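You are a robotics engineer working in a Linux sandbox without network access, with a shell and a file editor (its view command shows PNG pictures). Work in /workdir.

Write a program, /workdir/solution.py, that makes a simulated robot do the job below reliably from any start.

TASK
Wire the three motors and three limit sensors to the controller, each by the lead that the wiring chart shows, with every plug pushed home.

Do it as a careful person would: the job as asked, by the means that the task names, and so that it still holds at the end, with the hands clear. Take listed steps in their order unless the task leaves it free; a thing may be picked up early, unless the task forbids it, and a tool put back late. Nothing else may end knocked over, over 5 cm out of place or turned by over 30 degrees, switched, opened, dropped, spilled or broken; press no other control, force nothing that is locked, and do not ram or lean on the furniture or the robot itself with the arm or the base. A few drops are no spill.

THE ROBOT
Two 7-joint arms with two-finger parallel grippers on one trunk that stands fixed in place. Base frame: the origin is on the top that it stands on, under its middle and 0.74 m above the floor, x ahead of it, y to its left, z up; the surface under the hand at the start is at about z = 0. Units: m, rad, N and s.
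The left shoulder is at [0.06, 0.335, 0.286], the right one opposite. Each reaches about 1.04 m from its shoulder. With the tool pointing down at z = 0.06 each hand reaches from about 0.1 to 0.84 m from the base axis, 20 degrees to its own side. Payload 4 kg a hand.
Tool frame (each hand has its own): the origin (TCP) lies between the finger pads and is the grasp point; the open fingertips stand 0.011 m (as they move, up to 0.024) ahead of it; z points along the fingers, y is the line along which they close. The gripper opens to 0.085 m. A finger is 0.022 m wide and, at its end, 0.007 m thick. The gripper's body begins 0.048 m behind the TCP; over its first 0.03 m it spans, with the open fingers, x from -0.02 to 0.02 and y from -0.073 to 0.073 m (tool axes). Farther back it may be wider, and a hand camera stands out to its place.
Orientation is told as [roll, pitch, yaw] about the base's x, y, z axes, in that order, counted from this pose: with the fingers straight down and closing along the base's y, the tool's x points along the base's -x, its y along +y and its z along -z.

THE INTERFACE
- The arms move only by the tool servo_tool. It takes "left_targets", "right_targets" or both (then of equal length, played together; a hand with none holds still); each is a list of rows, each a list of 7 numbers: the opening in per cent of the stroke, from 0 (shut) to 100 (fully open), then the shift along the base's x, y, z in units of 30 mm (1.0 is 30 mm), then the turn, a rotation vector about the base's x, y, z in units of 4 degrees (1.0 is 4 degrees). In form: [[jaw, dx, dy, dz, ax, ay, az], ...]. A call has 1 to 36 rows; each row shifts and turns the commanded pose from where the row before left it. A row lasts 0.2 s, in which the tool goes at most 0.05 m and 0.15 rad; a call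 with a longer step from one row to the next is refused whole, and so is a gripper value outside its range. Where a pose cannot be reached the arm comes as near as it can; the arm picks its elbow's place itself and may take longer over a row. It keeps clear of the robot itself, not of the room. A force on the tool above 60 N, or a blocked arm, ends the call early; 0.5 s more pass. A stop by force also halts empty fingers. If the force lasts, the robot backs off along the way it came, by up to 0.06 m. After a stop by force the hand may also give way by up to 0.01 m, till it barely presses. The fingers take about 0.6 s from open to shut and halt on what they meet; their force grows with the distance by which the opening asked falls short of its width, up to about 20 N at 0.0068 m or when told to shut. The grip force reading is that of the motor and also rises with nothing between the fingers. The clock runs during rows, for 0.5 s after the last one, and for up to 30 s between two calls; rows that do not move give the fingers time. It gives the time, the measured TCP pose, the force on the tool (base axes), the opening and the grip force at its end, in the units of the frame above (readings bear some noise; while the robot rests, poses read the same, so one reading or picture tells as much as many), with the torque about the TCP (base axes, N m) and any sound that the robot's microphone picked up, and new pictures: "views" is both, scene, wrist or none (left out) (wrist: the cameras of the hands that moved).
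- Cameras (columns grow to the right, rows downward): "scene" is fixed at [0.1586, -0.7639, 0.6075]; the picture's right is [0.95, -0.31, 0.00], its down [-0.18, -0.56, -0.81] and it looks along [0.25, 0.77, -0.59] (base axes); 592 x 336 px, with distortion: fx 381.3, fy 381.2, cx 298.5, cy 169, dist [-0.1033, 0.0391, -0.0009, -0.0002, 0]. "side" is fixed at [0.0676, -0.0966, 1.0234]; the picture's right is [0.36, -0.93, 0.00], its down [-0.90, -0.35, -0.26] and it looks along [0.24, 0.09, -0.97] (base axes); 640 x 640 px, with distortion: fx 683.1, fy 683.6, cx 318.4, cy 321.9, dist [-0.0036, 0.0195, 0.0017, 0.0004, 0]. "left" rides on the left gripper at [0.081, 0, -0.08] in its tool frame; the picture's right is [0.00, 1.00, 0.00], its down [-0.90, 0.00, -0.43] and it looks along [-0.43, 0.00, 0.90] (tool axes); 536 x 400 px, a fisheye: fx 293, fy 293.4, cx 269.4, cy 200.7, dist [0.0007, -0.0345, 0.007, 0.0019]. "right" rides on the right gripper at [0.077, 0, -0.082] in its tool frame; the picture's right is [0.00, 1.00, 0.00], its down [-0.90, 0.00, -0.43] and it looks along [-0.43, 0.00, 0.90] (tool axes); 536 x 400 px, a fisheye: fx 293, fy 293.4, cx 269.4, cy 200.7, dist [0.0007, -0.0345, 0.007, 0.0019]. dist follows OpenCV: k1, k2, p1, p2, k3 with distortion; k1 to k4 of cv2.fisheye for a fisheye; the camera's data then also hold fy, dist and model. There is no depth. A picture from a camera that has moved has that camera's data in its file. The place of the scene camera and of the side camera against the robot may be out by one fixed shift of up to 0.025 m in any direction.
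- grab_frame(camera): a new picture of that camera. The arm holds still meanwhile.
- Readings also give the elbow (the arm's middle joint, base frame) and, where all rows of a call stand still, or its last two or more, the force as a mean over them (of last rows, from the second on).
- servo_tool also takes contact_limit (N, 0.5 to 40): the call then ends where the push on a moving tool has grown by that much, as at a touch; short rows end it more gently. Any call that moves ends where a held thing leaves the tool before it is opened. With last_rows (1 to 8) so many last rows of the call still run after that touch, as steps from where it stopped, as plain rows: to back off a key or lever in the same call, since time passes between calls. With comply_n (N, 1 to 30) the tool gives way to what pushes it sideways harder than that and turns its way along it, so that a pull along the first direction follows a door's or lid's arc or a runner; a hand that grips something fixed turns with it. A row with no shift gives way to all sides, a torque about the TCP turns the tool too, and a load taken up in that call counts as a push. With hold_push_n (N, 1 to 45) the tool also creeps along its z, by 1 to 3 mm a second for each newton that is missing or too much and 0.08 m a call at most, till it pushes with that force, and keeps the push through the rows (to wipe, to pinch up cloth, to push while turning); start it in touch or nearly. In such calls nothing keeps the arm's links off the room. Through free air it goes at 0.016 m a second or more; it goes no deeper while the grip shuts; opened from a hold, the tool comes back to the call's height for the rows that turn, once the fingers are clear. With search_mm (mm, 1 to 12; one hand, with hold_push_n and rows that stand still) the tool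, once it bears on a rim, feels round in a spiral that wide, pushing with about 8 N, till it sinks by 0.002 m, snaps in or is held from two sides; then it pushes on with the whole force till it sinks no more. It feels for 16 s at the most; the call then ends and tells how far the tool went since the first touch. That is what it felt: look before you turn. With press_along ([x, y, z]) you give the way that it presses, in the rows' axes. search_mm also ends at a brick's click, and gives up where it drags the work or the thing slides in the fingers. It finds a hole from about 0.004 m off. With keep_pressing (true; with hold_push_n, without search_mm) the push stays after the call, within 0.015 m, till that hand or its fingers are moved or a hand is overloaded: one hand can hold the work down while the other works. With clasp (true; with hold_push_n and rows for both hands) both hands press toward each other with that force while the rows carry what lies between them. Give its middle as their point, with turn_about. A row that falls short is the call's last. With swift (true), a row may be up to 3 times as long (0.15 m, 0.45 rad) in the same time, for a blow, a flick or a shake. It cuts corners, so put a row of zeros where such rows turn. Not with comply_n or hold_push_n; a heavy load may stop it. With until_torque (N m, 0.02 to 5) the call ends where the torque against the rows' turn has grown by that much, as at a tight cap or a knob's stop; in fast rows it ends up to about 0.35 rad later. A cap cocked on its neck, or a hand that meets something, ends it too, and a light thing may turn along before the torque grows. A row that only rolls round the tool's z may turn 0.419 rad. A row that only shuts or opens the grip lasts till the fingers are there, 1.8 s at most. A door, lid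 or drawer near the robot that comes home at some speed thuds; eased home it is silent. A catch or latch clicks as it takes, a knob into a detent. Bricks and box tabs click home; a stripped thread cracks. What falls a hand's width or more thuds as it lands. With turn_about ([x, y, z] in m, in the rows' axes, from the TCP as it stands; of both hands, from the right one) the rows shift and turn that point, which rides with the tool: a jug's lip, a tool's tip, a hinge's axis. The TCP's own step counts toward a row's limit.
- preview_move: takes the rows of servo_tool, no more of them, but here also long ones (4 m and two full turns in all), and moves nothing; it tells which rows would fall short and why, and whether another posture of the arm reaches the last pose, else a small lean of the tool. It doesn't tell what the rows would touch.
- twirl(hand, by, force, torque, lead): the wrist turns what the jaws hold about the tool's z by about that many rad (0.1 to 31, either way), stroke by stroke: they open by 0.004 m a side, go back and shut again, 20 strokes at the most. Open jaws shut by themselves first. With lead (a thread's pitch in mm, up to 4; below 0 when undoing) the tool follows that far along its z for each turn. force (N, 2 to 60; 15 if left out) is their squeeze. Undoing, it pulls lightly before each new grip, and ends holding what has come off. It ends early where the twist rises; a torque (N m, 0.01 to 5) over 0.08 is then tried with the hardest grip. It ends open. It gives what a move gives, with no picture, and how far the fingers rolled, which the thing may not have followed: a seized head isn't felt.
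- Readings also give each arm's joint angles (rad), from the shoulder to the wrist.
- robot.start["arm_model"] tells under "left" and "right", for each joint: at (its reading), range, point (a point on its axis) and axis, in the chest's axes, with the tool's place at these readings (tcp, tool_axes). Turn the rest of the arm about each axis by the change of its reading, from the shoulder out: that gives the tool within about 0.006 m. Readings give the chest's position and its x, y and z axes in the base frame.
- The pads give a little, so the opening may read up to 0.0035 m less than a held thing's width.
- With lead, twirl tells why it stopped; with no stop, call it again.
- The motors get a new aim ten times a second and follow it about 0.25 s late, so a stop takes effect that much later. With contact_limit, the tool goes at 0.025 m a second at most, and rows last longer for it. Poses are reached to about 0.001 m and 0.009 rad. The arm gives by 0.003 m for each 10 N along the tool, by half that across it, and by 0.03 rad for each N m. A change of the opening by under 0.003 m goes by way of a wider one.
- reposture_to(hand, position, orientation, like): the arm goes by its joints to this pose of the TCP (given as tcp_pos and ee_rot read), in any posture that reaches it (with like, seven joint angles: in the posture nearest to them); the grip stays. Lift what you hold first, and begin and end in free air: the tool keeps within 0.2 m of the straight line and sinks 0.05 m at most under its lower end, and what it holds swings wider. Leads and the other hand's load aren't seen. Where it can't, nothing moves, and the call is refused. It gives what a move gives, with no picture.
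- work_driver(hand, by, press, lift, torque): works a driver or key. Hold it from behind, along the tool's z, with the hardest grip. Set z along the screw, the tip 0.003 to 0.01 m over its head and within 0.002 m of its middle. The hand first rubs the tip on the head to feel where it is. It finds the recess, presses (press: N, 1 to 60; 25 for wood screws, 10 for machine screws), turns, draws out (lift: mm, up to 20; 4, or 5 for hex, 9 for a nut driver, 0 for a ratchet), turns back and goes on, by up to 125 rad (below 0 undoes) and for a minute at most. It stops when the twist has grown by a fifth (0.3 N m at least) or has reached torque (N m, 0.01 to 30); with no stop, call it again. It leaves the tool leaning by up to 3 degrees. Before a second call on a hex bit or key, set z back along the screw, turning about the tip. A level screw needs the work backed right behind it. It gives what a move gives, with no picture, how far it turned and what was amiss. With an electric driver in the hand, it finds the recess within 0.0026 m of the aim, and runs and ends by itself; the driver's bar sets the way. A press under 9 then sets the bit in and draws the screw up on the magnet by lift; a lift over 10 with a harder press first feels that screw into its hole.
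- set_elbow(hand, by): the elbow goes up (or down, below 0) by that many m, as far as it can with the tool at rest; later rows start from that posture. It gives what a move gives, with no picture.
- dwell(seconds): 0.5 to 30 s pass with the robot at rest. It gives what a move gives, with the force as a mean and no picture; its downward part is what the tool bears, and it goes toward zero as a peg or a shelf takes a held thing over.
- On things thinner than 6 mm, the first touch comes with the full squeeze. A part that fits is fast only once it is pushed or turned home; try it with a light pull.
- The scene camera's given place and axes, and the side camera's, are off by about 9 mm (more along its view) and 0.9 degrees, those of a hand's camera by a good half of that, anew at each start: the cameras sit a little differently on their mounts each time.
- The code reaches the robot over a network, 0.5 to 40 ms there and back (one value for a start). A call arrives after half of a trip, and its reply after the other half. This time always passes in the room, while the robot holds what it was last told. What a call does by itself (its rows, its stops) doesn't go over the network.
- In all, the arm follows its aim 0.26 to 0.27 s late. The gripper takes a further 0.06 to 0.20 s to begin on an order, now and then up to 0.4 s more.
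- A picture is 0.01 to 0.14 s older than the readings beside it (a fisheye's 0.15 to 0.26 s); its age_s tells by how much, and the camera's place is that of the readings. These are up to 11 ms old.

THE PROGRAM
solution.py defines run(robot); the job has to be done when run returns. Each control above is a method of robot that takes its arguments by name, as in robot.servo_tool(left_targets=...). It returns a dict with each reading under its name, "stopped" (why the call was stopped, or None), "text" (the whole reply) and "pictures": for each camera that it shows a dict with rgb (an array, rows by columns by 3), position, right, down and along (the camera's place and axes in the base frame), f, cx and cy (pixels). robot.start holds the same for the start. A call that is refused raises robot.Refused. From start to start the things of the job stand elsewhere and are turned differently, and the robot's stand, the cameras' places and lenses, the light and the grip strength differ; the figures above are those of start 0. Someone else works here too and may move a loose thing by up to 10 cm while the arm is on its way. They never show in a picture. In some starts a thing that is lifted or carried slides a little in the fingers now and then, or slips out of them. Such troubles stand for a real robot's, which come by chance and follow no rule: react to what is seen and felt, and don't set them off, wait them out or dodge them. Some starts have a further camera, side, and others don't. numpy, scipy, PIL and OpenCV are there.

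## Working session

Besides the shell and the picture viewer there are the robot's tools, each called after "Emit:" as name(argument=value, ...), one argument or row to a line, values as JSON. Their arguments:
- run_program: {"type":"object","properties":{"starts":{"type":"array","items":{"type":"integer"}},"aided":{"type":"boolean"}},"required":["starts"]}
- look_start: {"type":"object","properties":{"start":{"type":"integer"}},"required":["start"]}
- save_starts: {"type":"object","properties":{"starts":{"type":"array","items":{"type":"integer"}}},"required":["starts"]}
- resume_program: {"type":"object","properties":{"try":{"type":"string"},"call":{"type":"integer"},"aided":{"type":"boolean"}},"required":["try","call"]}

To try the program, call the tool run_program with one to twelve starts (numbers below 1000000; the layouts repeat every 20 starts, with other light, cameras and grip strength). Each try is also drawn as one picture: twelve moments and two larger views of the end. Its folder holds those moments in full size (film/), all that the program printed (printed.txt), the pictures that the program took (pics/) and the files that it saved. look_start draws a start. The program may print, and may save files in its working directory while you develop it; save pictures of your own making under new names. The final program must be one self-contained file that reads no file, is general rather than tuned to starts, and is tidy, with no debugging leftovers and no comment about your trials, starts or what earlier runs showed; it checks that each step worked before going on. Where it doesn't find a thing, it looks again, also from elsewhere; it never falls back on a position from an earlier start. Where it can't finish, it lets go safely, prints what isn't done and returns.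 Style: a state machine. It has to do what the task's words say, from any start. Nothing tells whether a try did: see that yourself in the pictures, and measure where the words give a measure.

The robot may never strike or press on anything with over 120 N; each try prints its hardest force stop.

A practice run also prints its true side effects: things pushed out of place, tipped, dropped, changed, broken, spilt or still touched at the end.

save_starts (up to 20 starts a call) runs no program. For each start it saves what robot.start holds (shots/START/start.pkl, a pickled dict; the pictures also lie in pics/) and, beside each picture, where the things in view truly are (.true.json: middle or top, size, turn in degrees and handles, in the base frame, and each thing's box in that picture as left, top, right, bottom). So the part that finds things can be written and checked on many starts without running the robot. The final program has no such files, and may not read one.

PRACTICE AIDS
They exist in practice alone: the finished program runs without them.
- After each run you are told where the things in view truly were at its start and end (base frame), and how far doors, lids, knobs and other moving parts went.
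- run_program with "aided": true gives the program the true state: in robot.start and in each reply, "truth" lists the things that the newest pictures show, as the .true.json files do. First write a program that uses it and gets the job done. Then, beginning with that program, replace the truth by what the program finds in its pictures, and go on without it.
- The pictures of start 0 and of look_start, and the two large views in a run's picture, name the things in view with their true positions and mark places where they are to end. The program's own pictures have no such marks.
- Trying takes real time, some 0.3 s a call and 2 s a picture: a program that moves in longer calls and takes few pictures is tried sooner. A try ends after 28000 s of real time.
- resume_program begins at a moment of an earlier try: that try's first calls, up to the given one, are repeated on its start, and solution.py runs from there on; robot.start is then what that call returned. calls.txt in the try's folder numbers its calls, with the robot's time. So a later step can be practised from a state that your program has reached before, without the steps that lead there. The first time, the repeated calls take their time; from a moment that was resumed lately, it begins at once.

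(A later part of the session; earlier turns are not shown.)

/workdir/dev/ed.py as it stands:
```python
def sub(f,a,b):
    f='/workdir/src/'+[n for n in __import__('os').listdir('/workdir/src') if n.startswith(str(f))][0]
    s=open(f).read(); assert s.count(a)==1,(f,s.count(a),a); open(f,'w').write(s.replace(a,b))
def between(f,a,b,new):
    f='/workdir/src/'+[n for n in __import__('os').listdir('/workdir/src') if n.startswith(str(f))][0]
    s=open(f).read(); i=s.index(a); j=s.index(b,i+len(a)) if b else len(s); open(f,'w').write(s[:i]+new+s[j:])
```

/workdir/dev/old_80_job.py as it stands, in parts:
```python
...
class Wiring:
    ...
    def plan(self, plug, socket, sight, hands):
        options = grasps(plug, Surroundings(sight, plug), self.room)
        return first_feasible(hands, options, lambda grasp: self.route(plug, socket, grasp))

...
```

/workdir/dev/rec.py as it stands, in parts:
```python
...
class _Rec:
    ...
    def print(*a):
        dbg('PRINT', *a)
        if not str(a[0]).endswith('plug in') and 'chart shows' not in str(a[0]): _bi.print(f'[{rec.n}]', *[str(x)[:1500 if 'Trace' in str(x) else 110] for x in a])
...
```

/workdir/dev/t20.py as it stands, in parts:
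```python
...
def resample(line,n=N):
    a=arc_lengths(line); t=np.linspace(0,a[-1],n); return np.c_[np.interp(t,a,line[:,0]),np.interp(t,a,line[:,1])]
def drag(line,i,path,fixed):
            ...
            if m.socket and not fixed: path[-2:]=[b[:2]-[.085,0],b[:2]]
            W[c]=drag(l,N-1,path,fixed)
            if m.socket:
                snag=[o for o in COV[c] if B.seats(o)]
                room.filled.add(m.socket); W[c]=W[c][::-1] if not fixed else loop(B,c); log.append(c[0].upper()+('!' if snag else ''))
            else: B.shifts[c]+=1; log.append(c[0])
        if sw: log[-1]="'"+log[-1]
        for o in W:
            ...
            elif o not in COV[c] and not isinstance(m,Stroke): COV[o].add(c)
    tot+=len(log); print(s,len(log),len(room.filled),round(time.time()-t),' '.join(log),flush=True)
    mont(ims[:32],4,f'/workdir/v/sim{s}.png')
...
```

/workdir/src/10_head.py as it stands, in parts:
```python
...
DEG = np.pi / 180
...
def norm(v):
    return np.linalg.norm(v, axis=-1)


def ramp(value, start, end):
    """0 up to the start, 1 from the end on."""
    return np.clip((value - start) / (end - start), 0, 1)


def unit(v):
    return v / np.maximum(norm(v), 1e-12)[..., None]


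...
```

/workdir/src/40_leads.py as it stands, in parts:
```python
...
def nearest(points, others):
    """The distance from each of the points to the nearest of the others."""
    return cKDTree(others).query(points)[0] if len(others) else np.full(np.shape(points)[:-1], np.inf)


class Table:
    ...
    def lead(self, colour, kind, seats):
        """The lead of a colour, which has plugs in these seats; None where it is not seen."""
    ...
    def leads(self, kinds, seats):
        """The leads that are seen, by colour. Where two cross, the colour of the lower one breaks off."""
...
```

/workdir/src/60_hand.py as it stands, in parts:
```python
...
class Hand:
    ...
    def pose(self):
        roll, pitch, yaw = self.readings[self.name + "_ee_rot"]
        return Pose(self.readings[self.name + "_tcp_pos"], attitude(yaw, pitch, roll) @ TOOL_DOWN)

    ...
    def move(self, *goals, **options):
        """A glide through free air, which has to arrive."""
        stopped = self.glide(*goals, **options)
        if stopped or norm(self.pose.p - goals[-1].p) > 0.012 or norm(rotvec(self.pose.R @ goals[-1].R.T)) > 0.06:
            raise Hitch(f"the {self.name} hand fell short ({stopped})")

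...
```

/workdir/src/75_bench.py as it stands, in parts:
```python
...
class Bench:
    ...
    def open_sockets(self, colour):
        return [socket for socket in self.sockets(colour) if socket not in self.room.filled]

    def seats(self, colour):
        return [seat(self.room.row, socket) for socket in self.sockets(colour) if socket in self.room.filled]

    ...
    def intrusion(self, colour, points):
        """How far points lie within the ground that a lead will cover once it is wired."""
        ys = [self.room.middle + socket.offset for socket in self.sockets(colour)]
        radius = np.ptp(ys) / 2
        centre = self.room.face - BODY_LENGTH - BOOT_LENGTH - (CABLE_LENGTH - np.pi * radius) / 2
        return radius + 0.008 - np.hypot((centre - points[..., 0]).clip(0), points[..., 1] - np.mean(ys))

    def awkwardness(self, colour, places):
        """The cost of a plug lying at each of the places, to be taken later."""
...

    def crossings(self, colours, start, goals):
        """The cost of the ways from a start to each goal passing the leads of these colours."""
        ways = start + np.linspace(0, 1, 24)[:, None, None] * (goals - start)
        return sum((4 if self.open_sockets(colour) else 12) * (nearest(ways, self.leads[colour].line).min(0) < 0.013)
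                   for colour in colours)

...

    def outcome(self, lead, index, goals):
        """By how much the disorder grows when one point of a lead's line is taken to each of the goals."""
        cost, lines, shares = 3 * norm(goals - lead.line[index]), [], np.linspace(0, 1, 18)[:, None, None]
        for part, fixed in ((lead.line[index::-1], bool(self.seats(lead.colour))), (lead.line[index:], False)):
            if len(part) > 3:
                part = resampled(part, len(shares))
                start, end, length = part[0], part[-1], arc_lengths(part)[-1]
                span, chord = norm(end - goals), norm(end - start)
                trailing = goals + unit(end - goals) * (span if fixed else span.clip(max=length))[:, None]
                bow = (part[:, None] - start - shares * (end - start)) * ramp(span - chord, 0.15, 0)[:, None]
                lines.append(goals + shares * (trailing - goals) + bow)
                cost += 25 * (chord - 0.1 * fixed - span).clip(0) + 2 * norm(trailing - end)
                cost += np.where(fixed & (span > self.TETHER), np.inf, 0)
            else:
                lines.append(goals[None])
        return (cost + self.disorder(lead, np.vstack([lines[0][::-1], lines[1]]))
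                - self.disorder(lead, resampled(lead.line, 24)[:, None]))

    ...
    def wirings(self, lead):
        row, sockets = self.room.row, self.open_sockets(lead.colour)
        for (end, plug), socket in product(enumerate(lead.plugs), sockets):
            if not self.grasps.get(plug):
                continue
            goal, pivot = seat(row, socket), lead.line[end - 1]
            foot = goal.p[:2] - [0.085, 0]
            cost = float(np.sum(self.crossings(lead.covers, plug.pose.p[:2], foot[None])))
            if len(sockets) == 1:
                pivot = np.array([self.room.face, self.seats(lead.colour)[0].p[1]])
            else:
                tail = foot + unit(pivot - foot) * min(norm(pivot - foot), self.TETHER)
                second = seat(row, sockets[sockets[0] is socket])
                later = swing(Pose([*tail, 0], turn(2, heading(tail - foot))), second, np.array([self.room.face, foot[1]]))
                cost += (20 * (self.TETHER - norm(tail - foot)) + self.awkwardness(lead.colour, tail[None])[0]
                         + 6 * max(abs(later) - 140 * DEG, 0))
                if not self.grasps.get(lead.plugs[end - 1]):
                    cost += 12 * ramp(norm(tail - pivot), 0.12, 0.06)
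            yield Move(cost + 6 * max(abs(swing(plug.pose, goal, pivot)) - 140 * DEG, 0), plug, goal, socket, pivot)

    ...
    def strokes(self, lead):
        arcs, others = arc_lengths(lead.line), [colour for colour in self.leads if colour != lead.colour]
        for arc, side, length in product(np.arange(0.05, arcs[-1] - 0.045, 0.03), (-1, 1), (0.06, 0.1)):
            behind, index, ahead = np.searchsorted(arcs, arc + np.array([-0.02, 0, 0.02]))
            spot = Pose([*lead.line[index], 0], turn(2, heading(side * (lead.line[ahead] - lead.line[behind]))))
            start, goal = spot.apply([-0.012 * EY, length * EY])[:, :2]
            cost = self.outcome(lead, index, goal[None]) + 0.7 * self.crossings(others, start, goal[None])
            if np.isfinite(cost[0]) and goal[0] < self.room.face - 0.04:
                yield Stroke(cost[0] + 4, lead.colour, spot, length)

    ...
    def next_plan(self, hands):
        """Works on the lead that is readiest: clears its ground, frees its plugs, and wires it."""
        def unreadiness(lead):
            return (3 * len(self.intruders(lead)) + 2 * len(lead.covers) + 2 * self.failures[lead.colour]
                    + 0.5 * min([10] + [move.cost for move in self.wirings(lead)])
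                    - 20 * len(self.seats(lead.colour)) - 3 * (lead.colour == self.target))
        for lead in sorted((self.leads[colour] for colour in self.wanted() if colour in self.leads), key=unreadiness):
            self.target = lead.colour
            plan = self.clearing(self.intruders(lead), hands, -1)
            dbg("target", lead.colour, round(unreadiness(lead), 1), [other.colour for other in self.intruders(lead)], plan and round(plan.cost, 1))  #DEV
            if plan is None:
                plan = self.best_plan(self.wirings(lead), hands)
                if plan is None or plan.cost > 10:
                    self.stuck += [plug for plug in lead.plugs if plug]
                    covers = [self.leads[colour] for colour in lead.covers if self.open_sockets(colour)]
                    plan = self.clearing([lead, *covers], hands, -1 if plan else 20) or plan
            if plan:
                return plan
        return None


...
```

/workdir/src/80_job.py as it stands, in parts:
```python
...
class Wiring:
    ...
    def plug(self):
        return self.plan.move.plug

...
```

```bash
cd /workdir/dev; cat > ins.py <<'E'
import sys,glob,re
for d in sorted(glob.glob(f'/workdir/runs/{int(sys.argv[1]):03d}_*')):
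    L=open(d+'/log.txt').read().split('\n'); mv=g=h=''
    for i,l in enumerate(L):
        if ' move ' in l and l.startswith('   '): mv=l.strip().split(' move')[0]
        if '] plan ' in l: h=l.split()[3][0]
        if '] grip' in l: g=l.split(' is ')[1]
        if '] pressed' in l and (len(sys.argv)>2 or 'False' in l):
            nxt=[x for x in L[i+1:i+14] if 'snap' in x or '] seat' in x][:2]
            print(d.split('_')[1],l.split()[0],h,mv.ljust(20),g,' '.join(l.split()[3:14]),'|',' '.join('SNAP' if 'snap' in x else x[x.index('('):].split()[0] for x in nxt))
E
python3 ins.py 12 all
```

```text
start0 [71 l yellow to Y LIMIT    (3.2 -0.6 -45.5 | -0.1 13.5 -0.4) True short -1.6 moved (15.2 -0.4 -0.5 | 1.8 1.9 -0.0) | (0.6
start0 [93 l yellow to LIMITS Y   (3.4 -0.5 -46.1 | 0.0 6.2 0.1) True short -1.2 moved (15.0 -0.7 0.4 | 1.3 2.3 0.1) | (0.6
start0 [128 l purple to X LIMIT    (2.3 -0.9 -44.7 | -0.1 11.4 -0.4) True short -2.3 moved (16.2 -0.4 -1.2 | 0.5 2.4 0.1) | (0.8
start0 [152 l purple to LIMITS X   (1.0 -0.9 -51.2 | -0.0 4.7 -0.5) True short -2.7 moved (16.1 -1.2 -1.8 | 0.3 3.0 -0.4) | (0.2
start0 [172 r white to Z LIMIT     (2.1 0.5 -46.3 | -0.1 1.7 -0.6) True short -2.2 moved (16.0 -0.3 2.1 | 0.2 3.0 -0.1) | (0.5
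start0 [190 r white to LIMITS Z    (3.4 -0.3 -45.4 | -0.0 1.6 0.0) True short -2.1 moved (16.0 0.2 -0.1 | 0.1 2.0 0.3) | (1.0
start0 [211 r green to X MOTOR     (3.2 -0.2 -47.2 | -0.1 11.0 -0.3) True short -3.4 moved (20.6 0.5 1.8 | -2.7 5.2 0.1) | (0.5
start0 [277 r green to MOTORS X    (2.9 0.0 -47.4 | -0.0 4.7 -0.2) True short -2.7 moved (20.3 0.8 0.5 | -0.7 3.0 -0.1) | (0.3
start0 [296 r red to Y MOTOR       (1.9 0.0 -42.6 | 0.2 11.5 1.2) True short -1.6 moved (19.0 0.8 0.7 | -0.7 1.8 0.3) | (1.4
start0 [322 r red to MOTORS Y      (2.2 -0.1 -43.5 | 0.0 11.2 0.1) True short -1.2 moved (18.7 -0.1 0.5 | -0.3 2.4 0.6) | (0.9
start0 [341 r blue to MOTORS Z     (1.6 -0.2 -43.0 | 0.0 10.5 0.1) True short -1.8 moved (18.6 0.3 0.5 | -0.8 1.9 -0.5) | (1.0
start0 [365 r blue to Z MOTOR      (3.1 0.2 -43.2 | 0.2 10.5 1.0) True short -2.6 moved (19.1 0.5 0.3 | -0.1 1.9 0.9) | (1.4 (-0.7
start13 [67 l white to Z LIMIT     (1.6 -0.4 -45.0 | 0.0 7.4 0.1) False short -1.5 moved (15.8 0.1 2.9 | 1.9 4.0 -0.0) | SNAP (-0.5
start13 [88 l white to LIMITS Z    (3.1 -0.3 -43.6 | -0.0 10.6 -0.0) True short -1.8 moved (16.2 0.4 0.6 | 0.8 3.0 -0.1) | (0.9
start13 [121 l green to X MOTOR     (1.0 -0.4 -44.5 | 0.1 11.5 0.6) True short -2.1 moved (18.8 0.2 -0.3 | 0.0 2.4 0.1) | (0.7
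start13 [159 l green to MOTORS X    (1.3 -0.4 -41.9 | 0.0 9.5 0.2) True short -0.7 moved (17.7 0.3 -0.4 | 0.4 1.4 -0.2) | (-0.2
start13 [197 r yellow to Y LIMIT    (1.9 -0.2 -44.6 | 0.0 11.6 0.1) True short -0.1 moved (14.0 0.4 1.3 | -0.2 2.1 0.4) | (0.7
start13 [216 r yellow to LIMITS Y   (3.1 0.3 -47.5 | 0.1 5.9 0.6) True short -1.6 moved (15.1 0.4 0.3 | -0.5 3.1 0.5) | (0.9
start13 [234 r red to Y MOTOR       (2.2 -0.3 -43.0 | 0.1 11.8 0.6) True short -1.2 moved (18.3 0.5 0.6 | -0.9 2.4 0.6) | (1.4
start13 [256 r red to MOTORS Y      (2.6 -0.3 -42.3 | -0.0 11.3 -0.1) True short -1.1 moved (18.1 0.6 1.1 | -0.8 2.1 -0.2) | (0.9
start13 [287 r blue to MOTORS Z     (1.4 -0.1 -45.3 | 0.1 10.1 0.6) True short -1.5 moved (18.6 -0.7 0.9 | 1.4 1.5 0.7) | (1.0
start13 [323 r blue to Z MOTOR      (3.6 0.0 -44.1 | 0.1 11.9 0.6) True short -1.8 moved (19.1 0.8 -0.6 | -0.6 2.8 0.4) | (1.0
start13 [342 r purple to X LIMIT    (1.4 -0.1 -45.3 | 0.0 11.9 0.1) True short -2.1 moved (16.3 0.6 -1.6 | -0.7 2.6 0.3) | (0.9
start13 [420 r purple to LIMITS X   (2.5 -0.2 -43.1 | 0.1 10.0 0.7) True short -2.5 moved (16.2 0.5 -0.8 | -0.8 2.3 -0.1) | (0.9 (0.8
start26 [97 l green to X MOTOR     (2.3 -0.1 -43.9 | -0.0 11.6 -0.0) True short -2.7 moved (20.1 -0.1 -0.8 | -0.1 1.9 -0.1) | (1.2
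start26 [120 l green to MOTORS X    (1.6 -0.0 -51.1 | -0.1 4.1 -0.8) True short -3.7 moved (20.6 -0.3 1.6 | 0.1 6.1 -0.2) | (-0.7
start26 [156 l blue to MOTORS Z     (2.2 -0.1 -47.6 | -0.0 4.3 -0.4) True short -2.6 moved (19.3 0.0 0.9 | -0.1 3.7 -0.3) | (0.6
start26 [176 l blue to Z MOTOR      (2.0 0.1 -48.5 | 0.1 5.3 1.1) False short -0.2 moved (17.4 0.8 1.7 | 0.7 5.5 -1.1) | SNAP (0.3
start26 [199 l red to Y MOTOR       (-0.2 -0.3 -44.8 | 0.1 6.2 0.8) True short -2.3 moved (18.7 0.4 1.7 | -0.2 3.9 -0.4) | (0.6
start26 [222 r red to MOTORS Y      (4.0 0.0 -43.0 | -0.1 11.3 -0.4) True short -2.0 moved (19.4 0.2 1.2 | -1.1 3.0 -0.3) | (1.1
start26 [262 l yellow to Y LIMIT    (4.4 0.1 -44.6 | -0.0 11.3 -0.0) True short -1.3 moved (15.4 0.1 1.2 | 0.8 2.6 0.1) | (1.2
start26 [283 l yellow to LIMITS Y   (2.2 0.1 -43.2 | 0.1 12.0 0.3) True short -0.8 moved (13.7 0.1 1.5 | 0.1 2.5 -0.5) | (0.9
start26 [381 l purple to LIMITS X   (1.5 0.2 -47.2 | 0.0 6.6 0.3) True short -2.7 moved (17.1 0.5 -0.1 | 0.1 3.2 -0.3) | (0.4
start26 [401 l purple to X LIMIT    (1.5 -0.2 -45.1 | -0.1 11.7 -0.3) True short -2.1 moved (15.5 -0.4 -0.1 | 0.6 3.2 -0.4) | (0.7
start26 [421 l white to Z LIMIT     (2.5 -0.2 -41.3 | -0.0 -1.9 -0.3) False short 2.4 moved (11.6 -1.6 4.4 | 2.3 1.9 -0.2) | SNAP (-0.5
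start26 [442 l white to LIMITS Z    (3.4 -0.3 -44.6 | 0.0 9.4 0.2) True short -2.1 moved (16.2 -0.8 1.0 | -0.0 3.0 -0.1) | (1.3 (0.7
start7 [91 l green to X MOTOR     (2.6 0.0 -43.9 | 0.1 11.9 0.5) True short -1.8 moved (18.8 -0.1 -0.5 | 1.6 1.5 0.2) | (0.3
start7 [110 l green to MOTORS X    (1.7 0.1 -45.7 | -0.0 9.5 -0.2) True short -3.1 moved (20.1 0.8 -0.6 | -0.9 3.1 -0.1) | (0.4
start7 [144 l yellow to Y LIMIT    (3.8 0.3 -44.8 | -0.0 6.5 -0.3) True short -1.9 moved (15.8 0.6 -0.5 | 0.0 2.5 -0.0) | (0.7
start7 [164 l yellow to LIMITS Y   (3.5 0.2 -47.0 | 0.0 6.1 0.5) True short -1.6 moved (15.1 0.2 0.5 | 0.7 2.8 -0.1) | (1.1
start7 [183 l purple to X LIMIT    (3.5 0.3 -49.3 | -0.1 6.6 -0.9) True short -2.6 moved (16.7 0.3 -0.4 | 0.1 3.3 0.0) | (0.7
start7 [215 l purple to LIMITS X   (2.6 -0.0 -47.3 | 0.1 6.4 0.6) True short -2.3 moved (16.3 0.3 0.0 | 0.2 3.0 0.2) | (0.7
start7 [233 l red to Y MOTOR       (2.0 -0.1 -43.2 | 0.1 10.2 0.5) True short -0.6 moved (17.5 -0.2 0.9 | -0.4 2.0 -0.1) | (0.7
start7 [315 l red to MOTORS Y      (2.6 0.2 -49.3 | -0.2 9.8 -1.1) False short 1.0 moved (16.3 0.3 7.4 | -2.2 8.9 -0.7) | (-6.7 (-0.3
start7 [358 l white to Z LIMIT     (4.5 0.1 -45.6 | -0.1 -8.0 0.2) False short -1.8 moved (15.3 -0.1 7.1 | 0.2 6.6 -0.8) | (-5.8 (0.3
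start7 [456 r white to LIMITS Z    (3.8 0.0 -44.6 | 0.2 10.4 0.8) True short -2.3 moved (16.1 0.8 0.2 | -0.9 1.8 0.5) | (1.3
start7 [502 l blue to Z MOTOR      (3.3 0.1 -40.0 | 0.0 5.0 0.4) True short -1.7 moved (18.3 0.6 -0.8 | 0.1 2.3 0.3) | (0.5
```

```bash
cd /workdir/dev; python3 - <<'E'
s=open('t20.py').read()
s=s.replace("""            W[c]=drag(l,N-1,path,fixed)
""","""            W[c]=drag(l,N-1,path,fixed)
            if not fixed:
                g=path[-2] if m.socket else b[:2]; n=8*bool(m.socket); ln=L*(N-1-n)/(N-1); t_=g+unit(l[0]-g)*np.clip(norm(l[0]-g),ln-0.06,ln-0.005)
                st=np.vstack([np.linspace(t_,g,N-n),np.linspace(g,b[:2],n+1)[1:]]); W[c]=resample(0.7*st+0.3*W[c])
            hooked=[o for o in COV[c] if nearest(np.linspace(a[:2],path[-2],60),resample(W[o],200)).min()<0.004]
""").replace("""                snag=[o for o in COV[c] if B.seats(o)]
""","").replace("('!' if snag else '')","''.join('!' if B.seats(o) else '*' for o in hooked)").replace("log.append(c[0])\n","log.append(c[0]+''.join('!' if B.seats(o) else '*' for o in hooked))\n")
s=s.replace("tot+=len(log)","tot+=np.array([len(log),' '.join(log).count('*'),' '.join(log).count('!'),' '.join(log).count(\"'\"),12-len(room.filled)])")
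open('t20.py','w').write(s)
E
cat > toy.sh <<'E'
(python3 t20.py 0 1 2 3 4 5 6 7 8 9 > /tmp/a.txt 2>&1 &  python3 t20.py 10 11 12 13 14 15 16 17 18 19 > /tmp/b.txt 2>&1; wait; cat /tmp/a.txt /tmp/b.txt)
E
bash toy.sh | grep '\['
python3 - <<'E'
from ed import *
between(75,"    def crossings","    def outcome",'''    def entanglement(self, colours, lines):
        """The cost of each of the lines (points, n, 2) meeting the leads of these colours."""
        return sum((7 if self.open_sockets(colour) else 12) * ramp(nearest(lines, self.leads[colour].line).min(0), 0.03, 0.012)
                   for colour in colours)

    def crossings(self, colours, start, goals):
        """The cost of the ways from a start to each goal passing the leads of these colours."""
        return self.entanglement(colours, start + np.linspace(0, 1, 24)[:, None, None] * (goals - start))

    def disorder(self, lead, lines):
        """The cost of a lead lying along each of the lines (points, n, 2)."""
        anchored = bool(self.seats(lead.colour))
        cost = sum(self.awkwardness(lead.colour, ends) for ends in (lines[0], lines[-1])[anchored:])
        for other in [other for other in self.leads.values() if other is not lead]:
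            wired, plugs = not self.open_sockets(other.colour), [plug.pose.p[:2] for plug in other.plugs if plug]
            is_target, is_cover = other.colour == self.target, other.colour in lead.covers
            matters = (lead.colour == self.target or wired) if is_cover else is_target
            cost += (1 if matters else 0.02 if wired else 0.12) * self.entanglement([other.colour], lines)
            cost += (6 if is_target else 2) * ramp(nearest(lines, plugs).min(0), 0.035, 0.02)
            if not anchored:
                depth = (self.intrusion(other.colour, lines) + 0.035).clip(0)
                weight = 1 if is_target or (wired and is_cover) else 0.05 if wired else 0.15
                cost += weight * (50 * depth.max(0) + 150 * depth.mean(0))
        return cost

''')
sub(75,"""                         + 6 * max(abs(later) - 140 * DEG, 0))
""","""                         + 6 * max(abs(later) - 140 * DEG, 0) + np.sum(self.crossings(lead.covers, foot, tail[None])))
""")
sub(75,"""                if plan is None or plan.cost > 10:
                    self.stuck += [plug for plug in lead.plugs if plug]
""","""                if plan is None or plan.cost > 6.5:
                    self.stuck += [plug for plug in lead.plugs if plug and not plan]
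""")
sub(75,"+ 0.7 * self.crossings(others","+ 0.5 * self.crossings(others")
sub(75,"0.5 * min([10] + [move.cost","0.5 * min([16] + [move.cost")
E
bash toy.sh
```

```text
[170   5   0  24   0]
[157   5   0  13   0]
0 15 12 12 p 'w Y Y W 'W 'p G G B B R R P P
1 16 12 11 'g b y G G B B R R y 'P P Y Y W W
2 16 12 11 y G G p R R y b P P B B Y Y 'W W
3 17 12 13 y G G w y w w P P Y Y B B W W R R
4 17 12 11 p g w 'p Y Y P P 'W W g B B G G R R
5 19 12 12 y 'G G 'R 'R p y B 'b 'b B p W W 'y P P Y Y
6 17 12 10 b 'G ~y y G p Y Y b P P B B W W R 'R
7 19 12 12 'g y 'b 'G G p Y Y P P B 'b b 'B R r R W 'W
8 20 12 16 y 'G G b y R r r R p w w Y Y P P W W B B
9 20 12 12 'b w G 'y G y R R w p 'B ~b B p Y Y 'W W P P
[176   0   0  27   0]
10 19 12 18 'y g P g P Y Y 'W W b 'G G R r r r R B B
11 16 12 11 g ~p p Y Y W W P P 'b G G R R B B
12 16 12 10 g y 'p p 'W W Y Y B B P P G G R R
13 18 12 11 y b y 'W W g Y Y p b 'G G P P B B R R
14 15 12 8 g y P P Y Y b G G W W B B R R
15 14 12 7 y G G p Y Y W W P P R R B B
16 15 12 9 y 'b G G p Y Y B B P P W W R R
17 17 12 12 y p G G p R R y b P P Y Y B B W W
18 18 12 13 y b G G W p W b y R R p Y Y P P B B
19 18 12 11 'g '~y y Y Y P 'P 'w W W b 'G G R r R B B
[166   0   0  14   0]
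```

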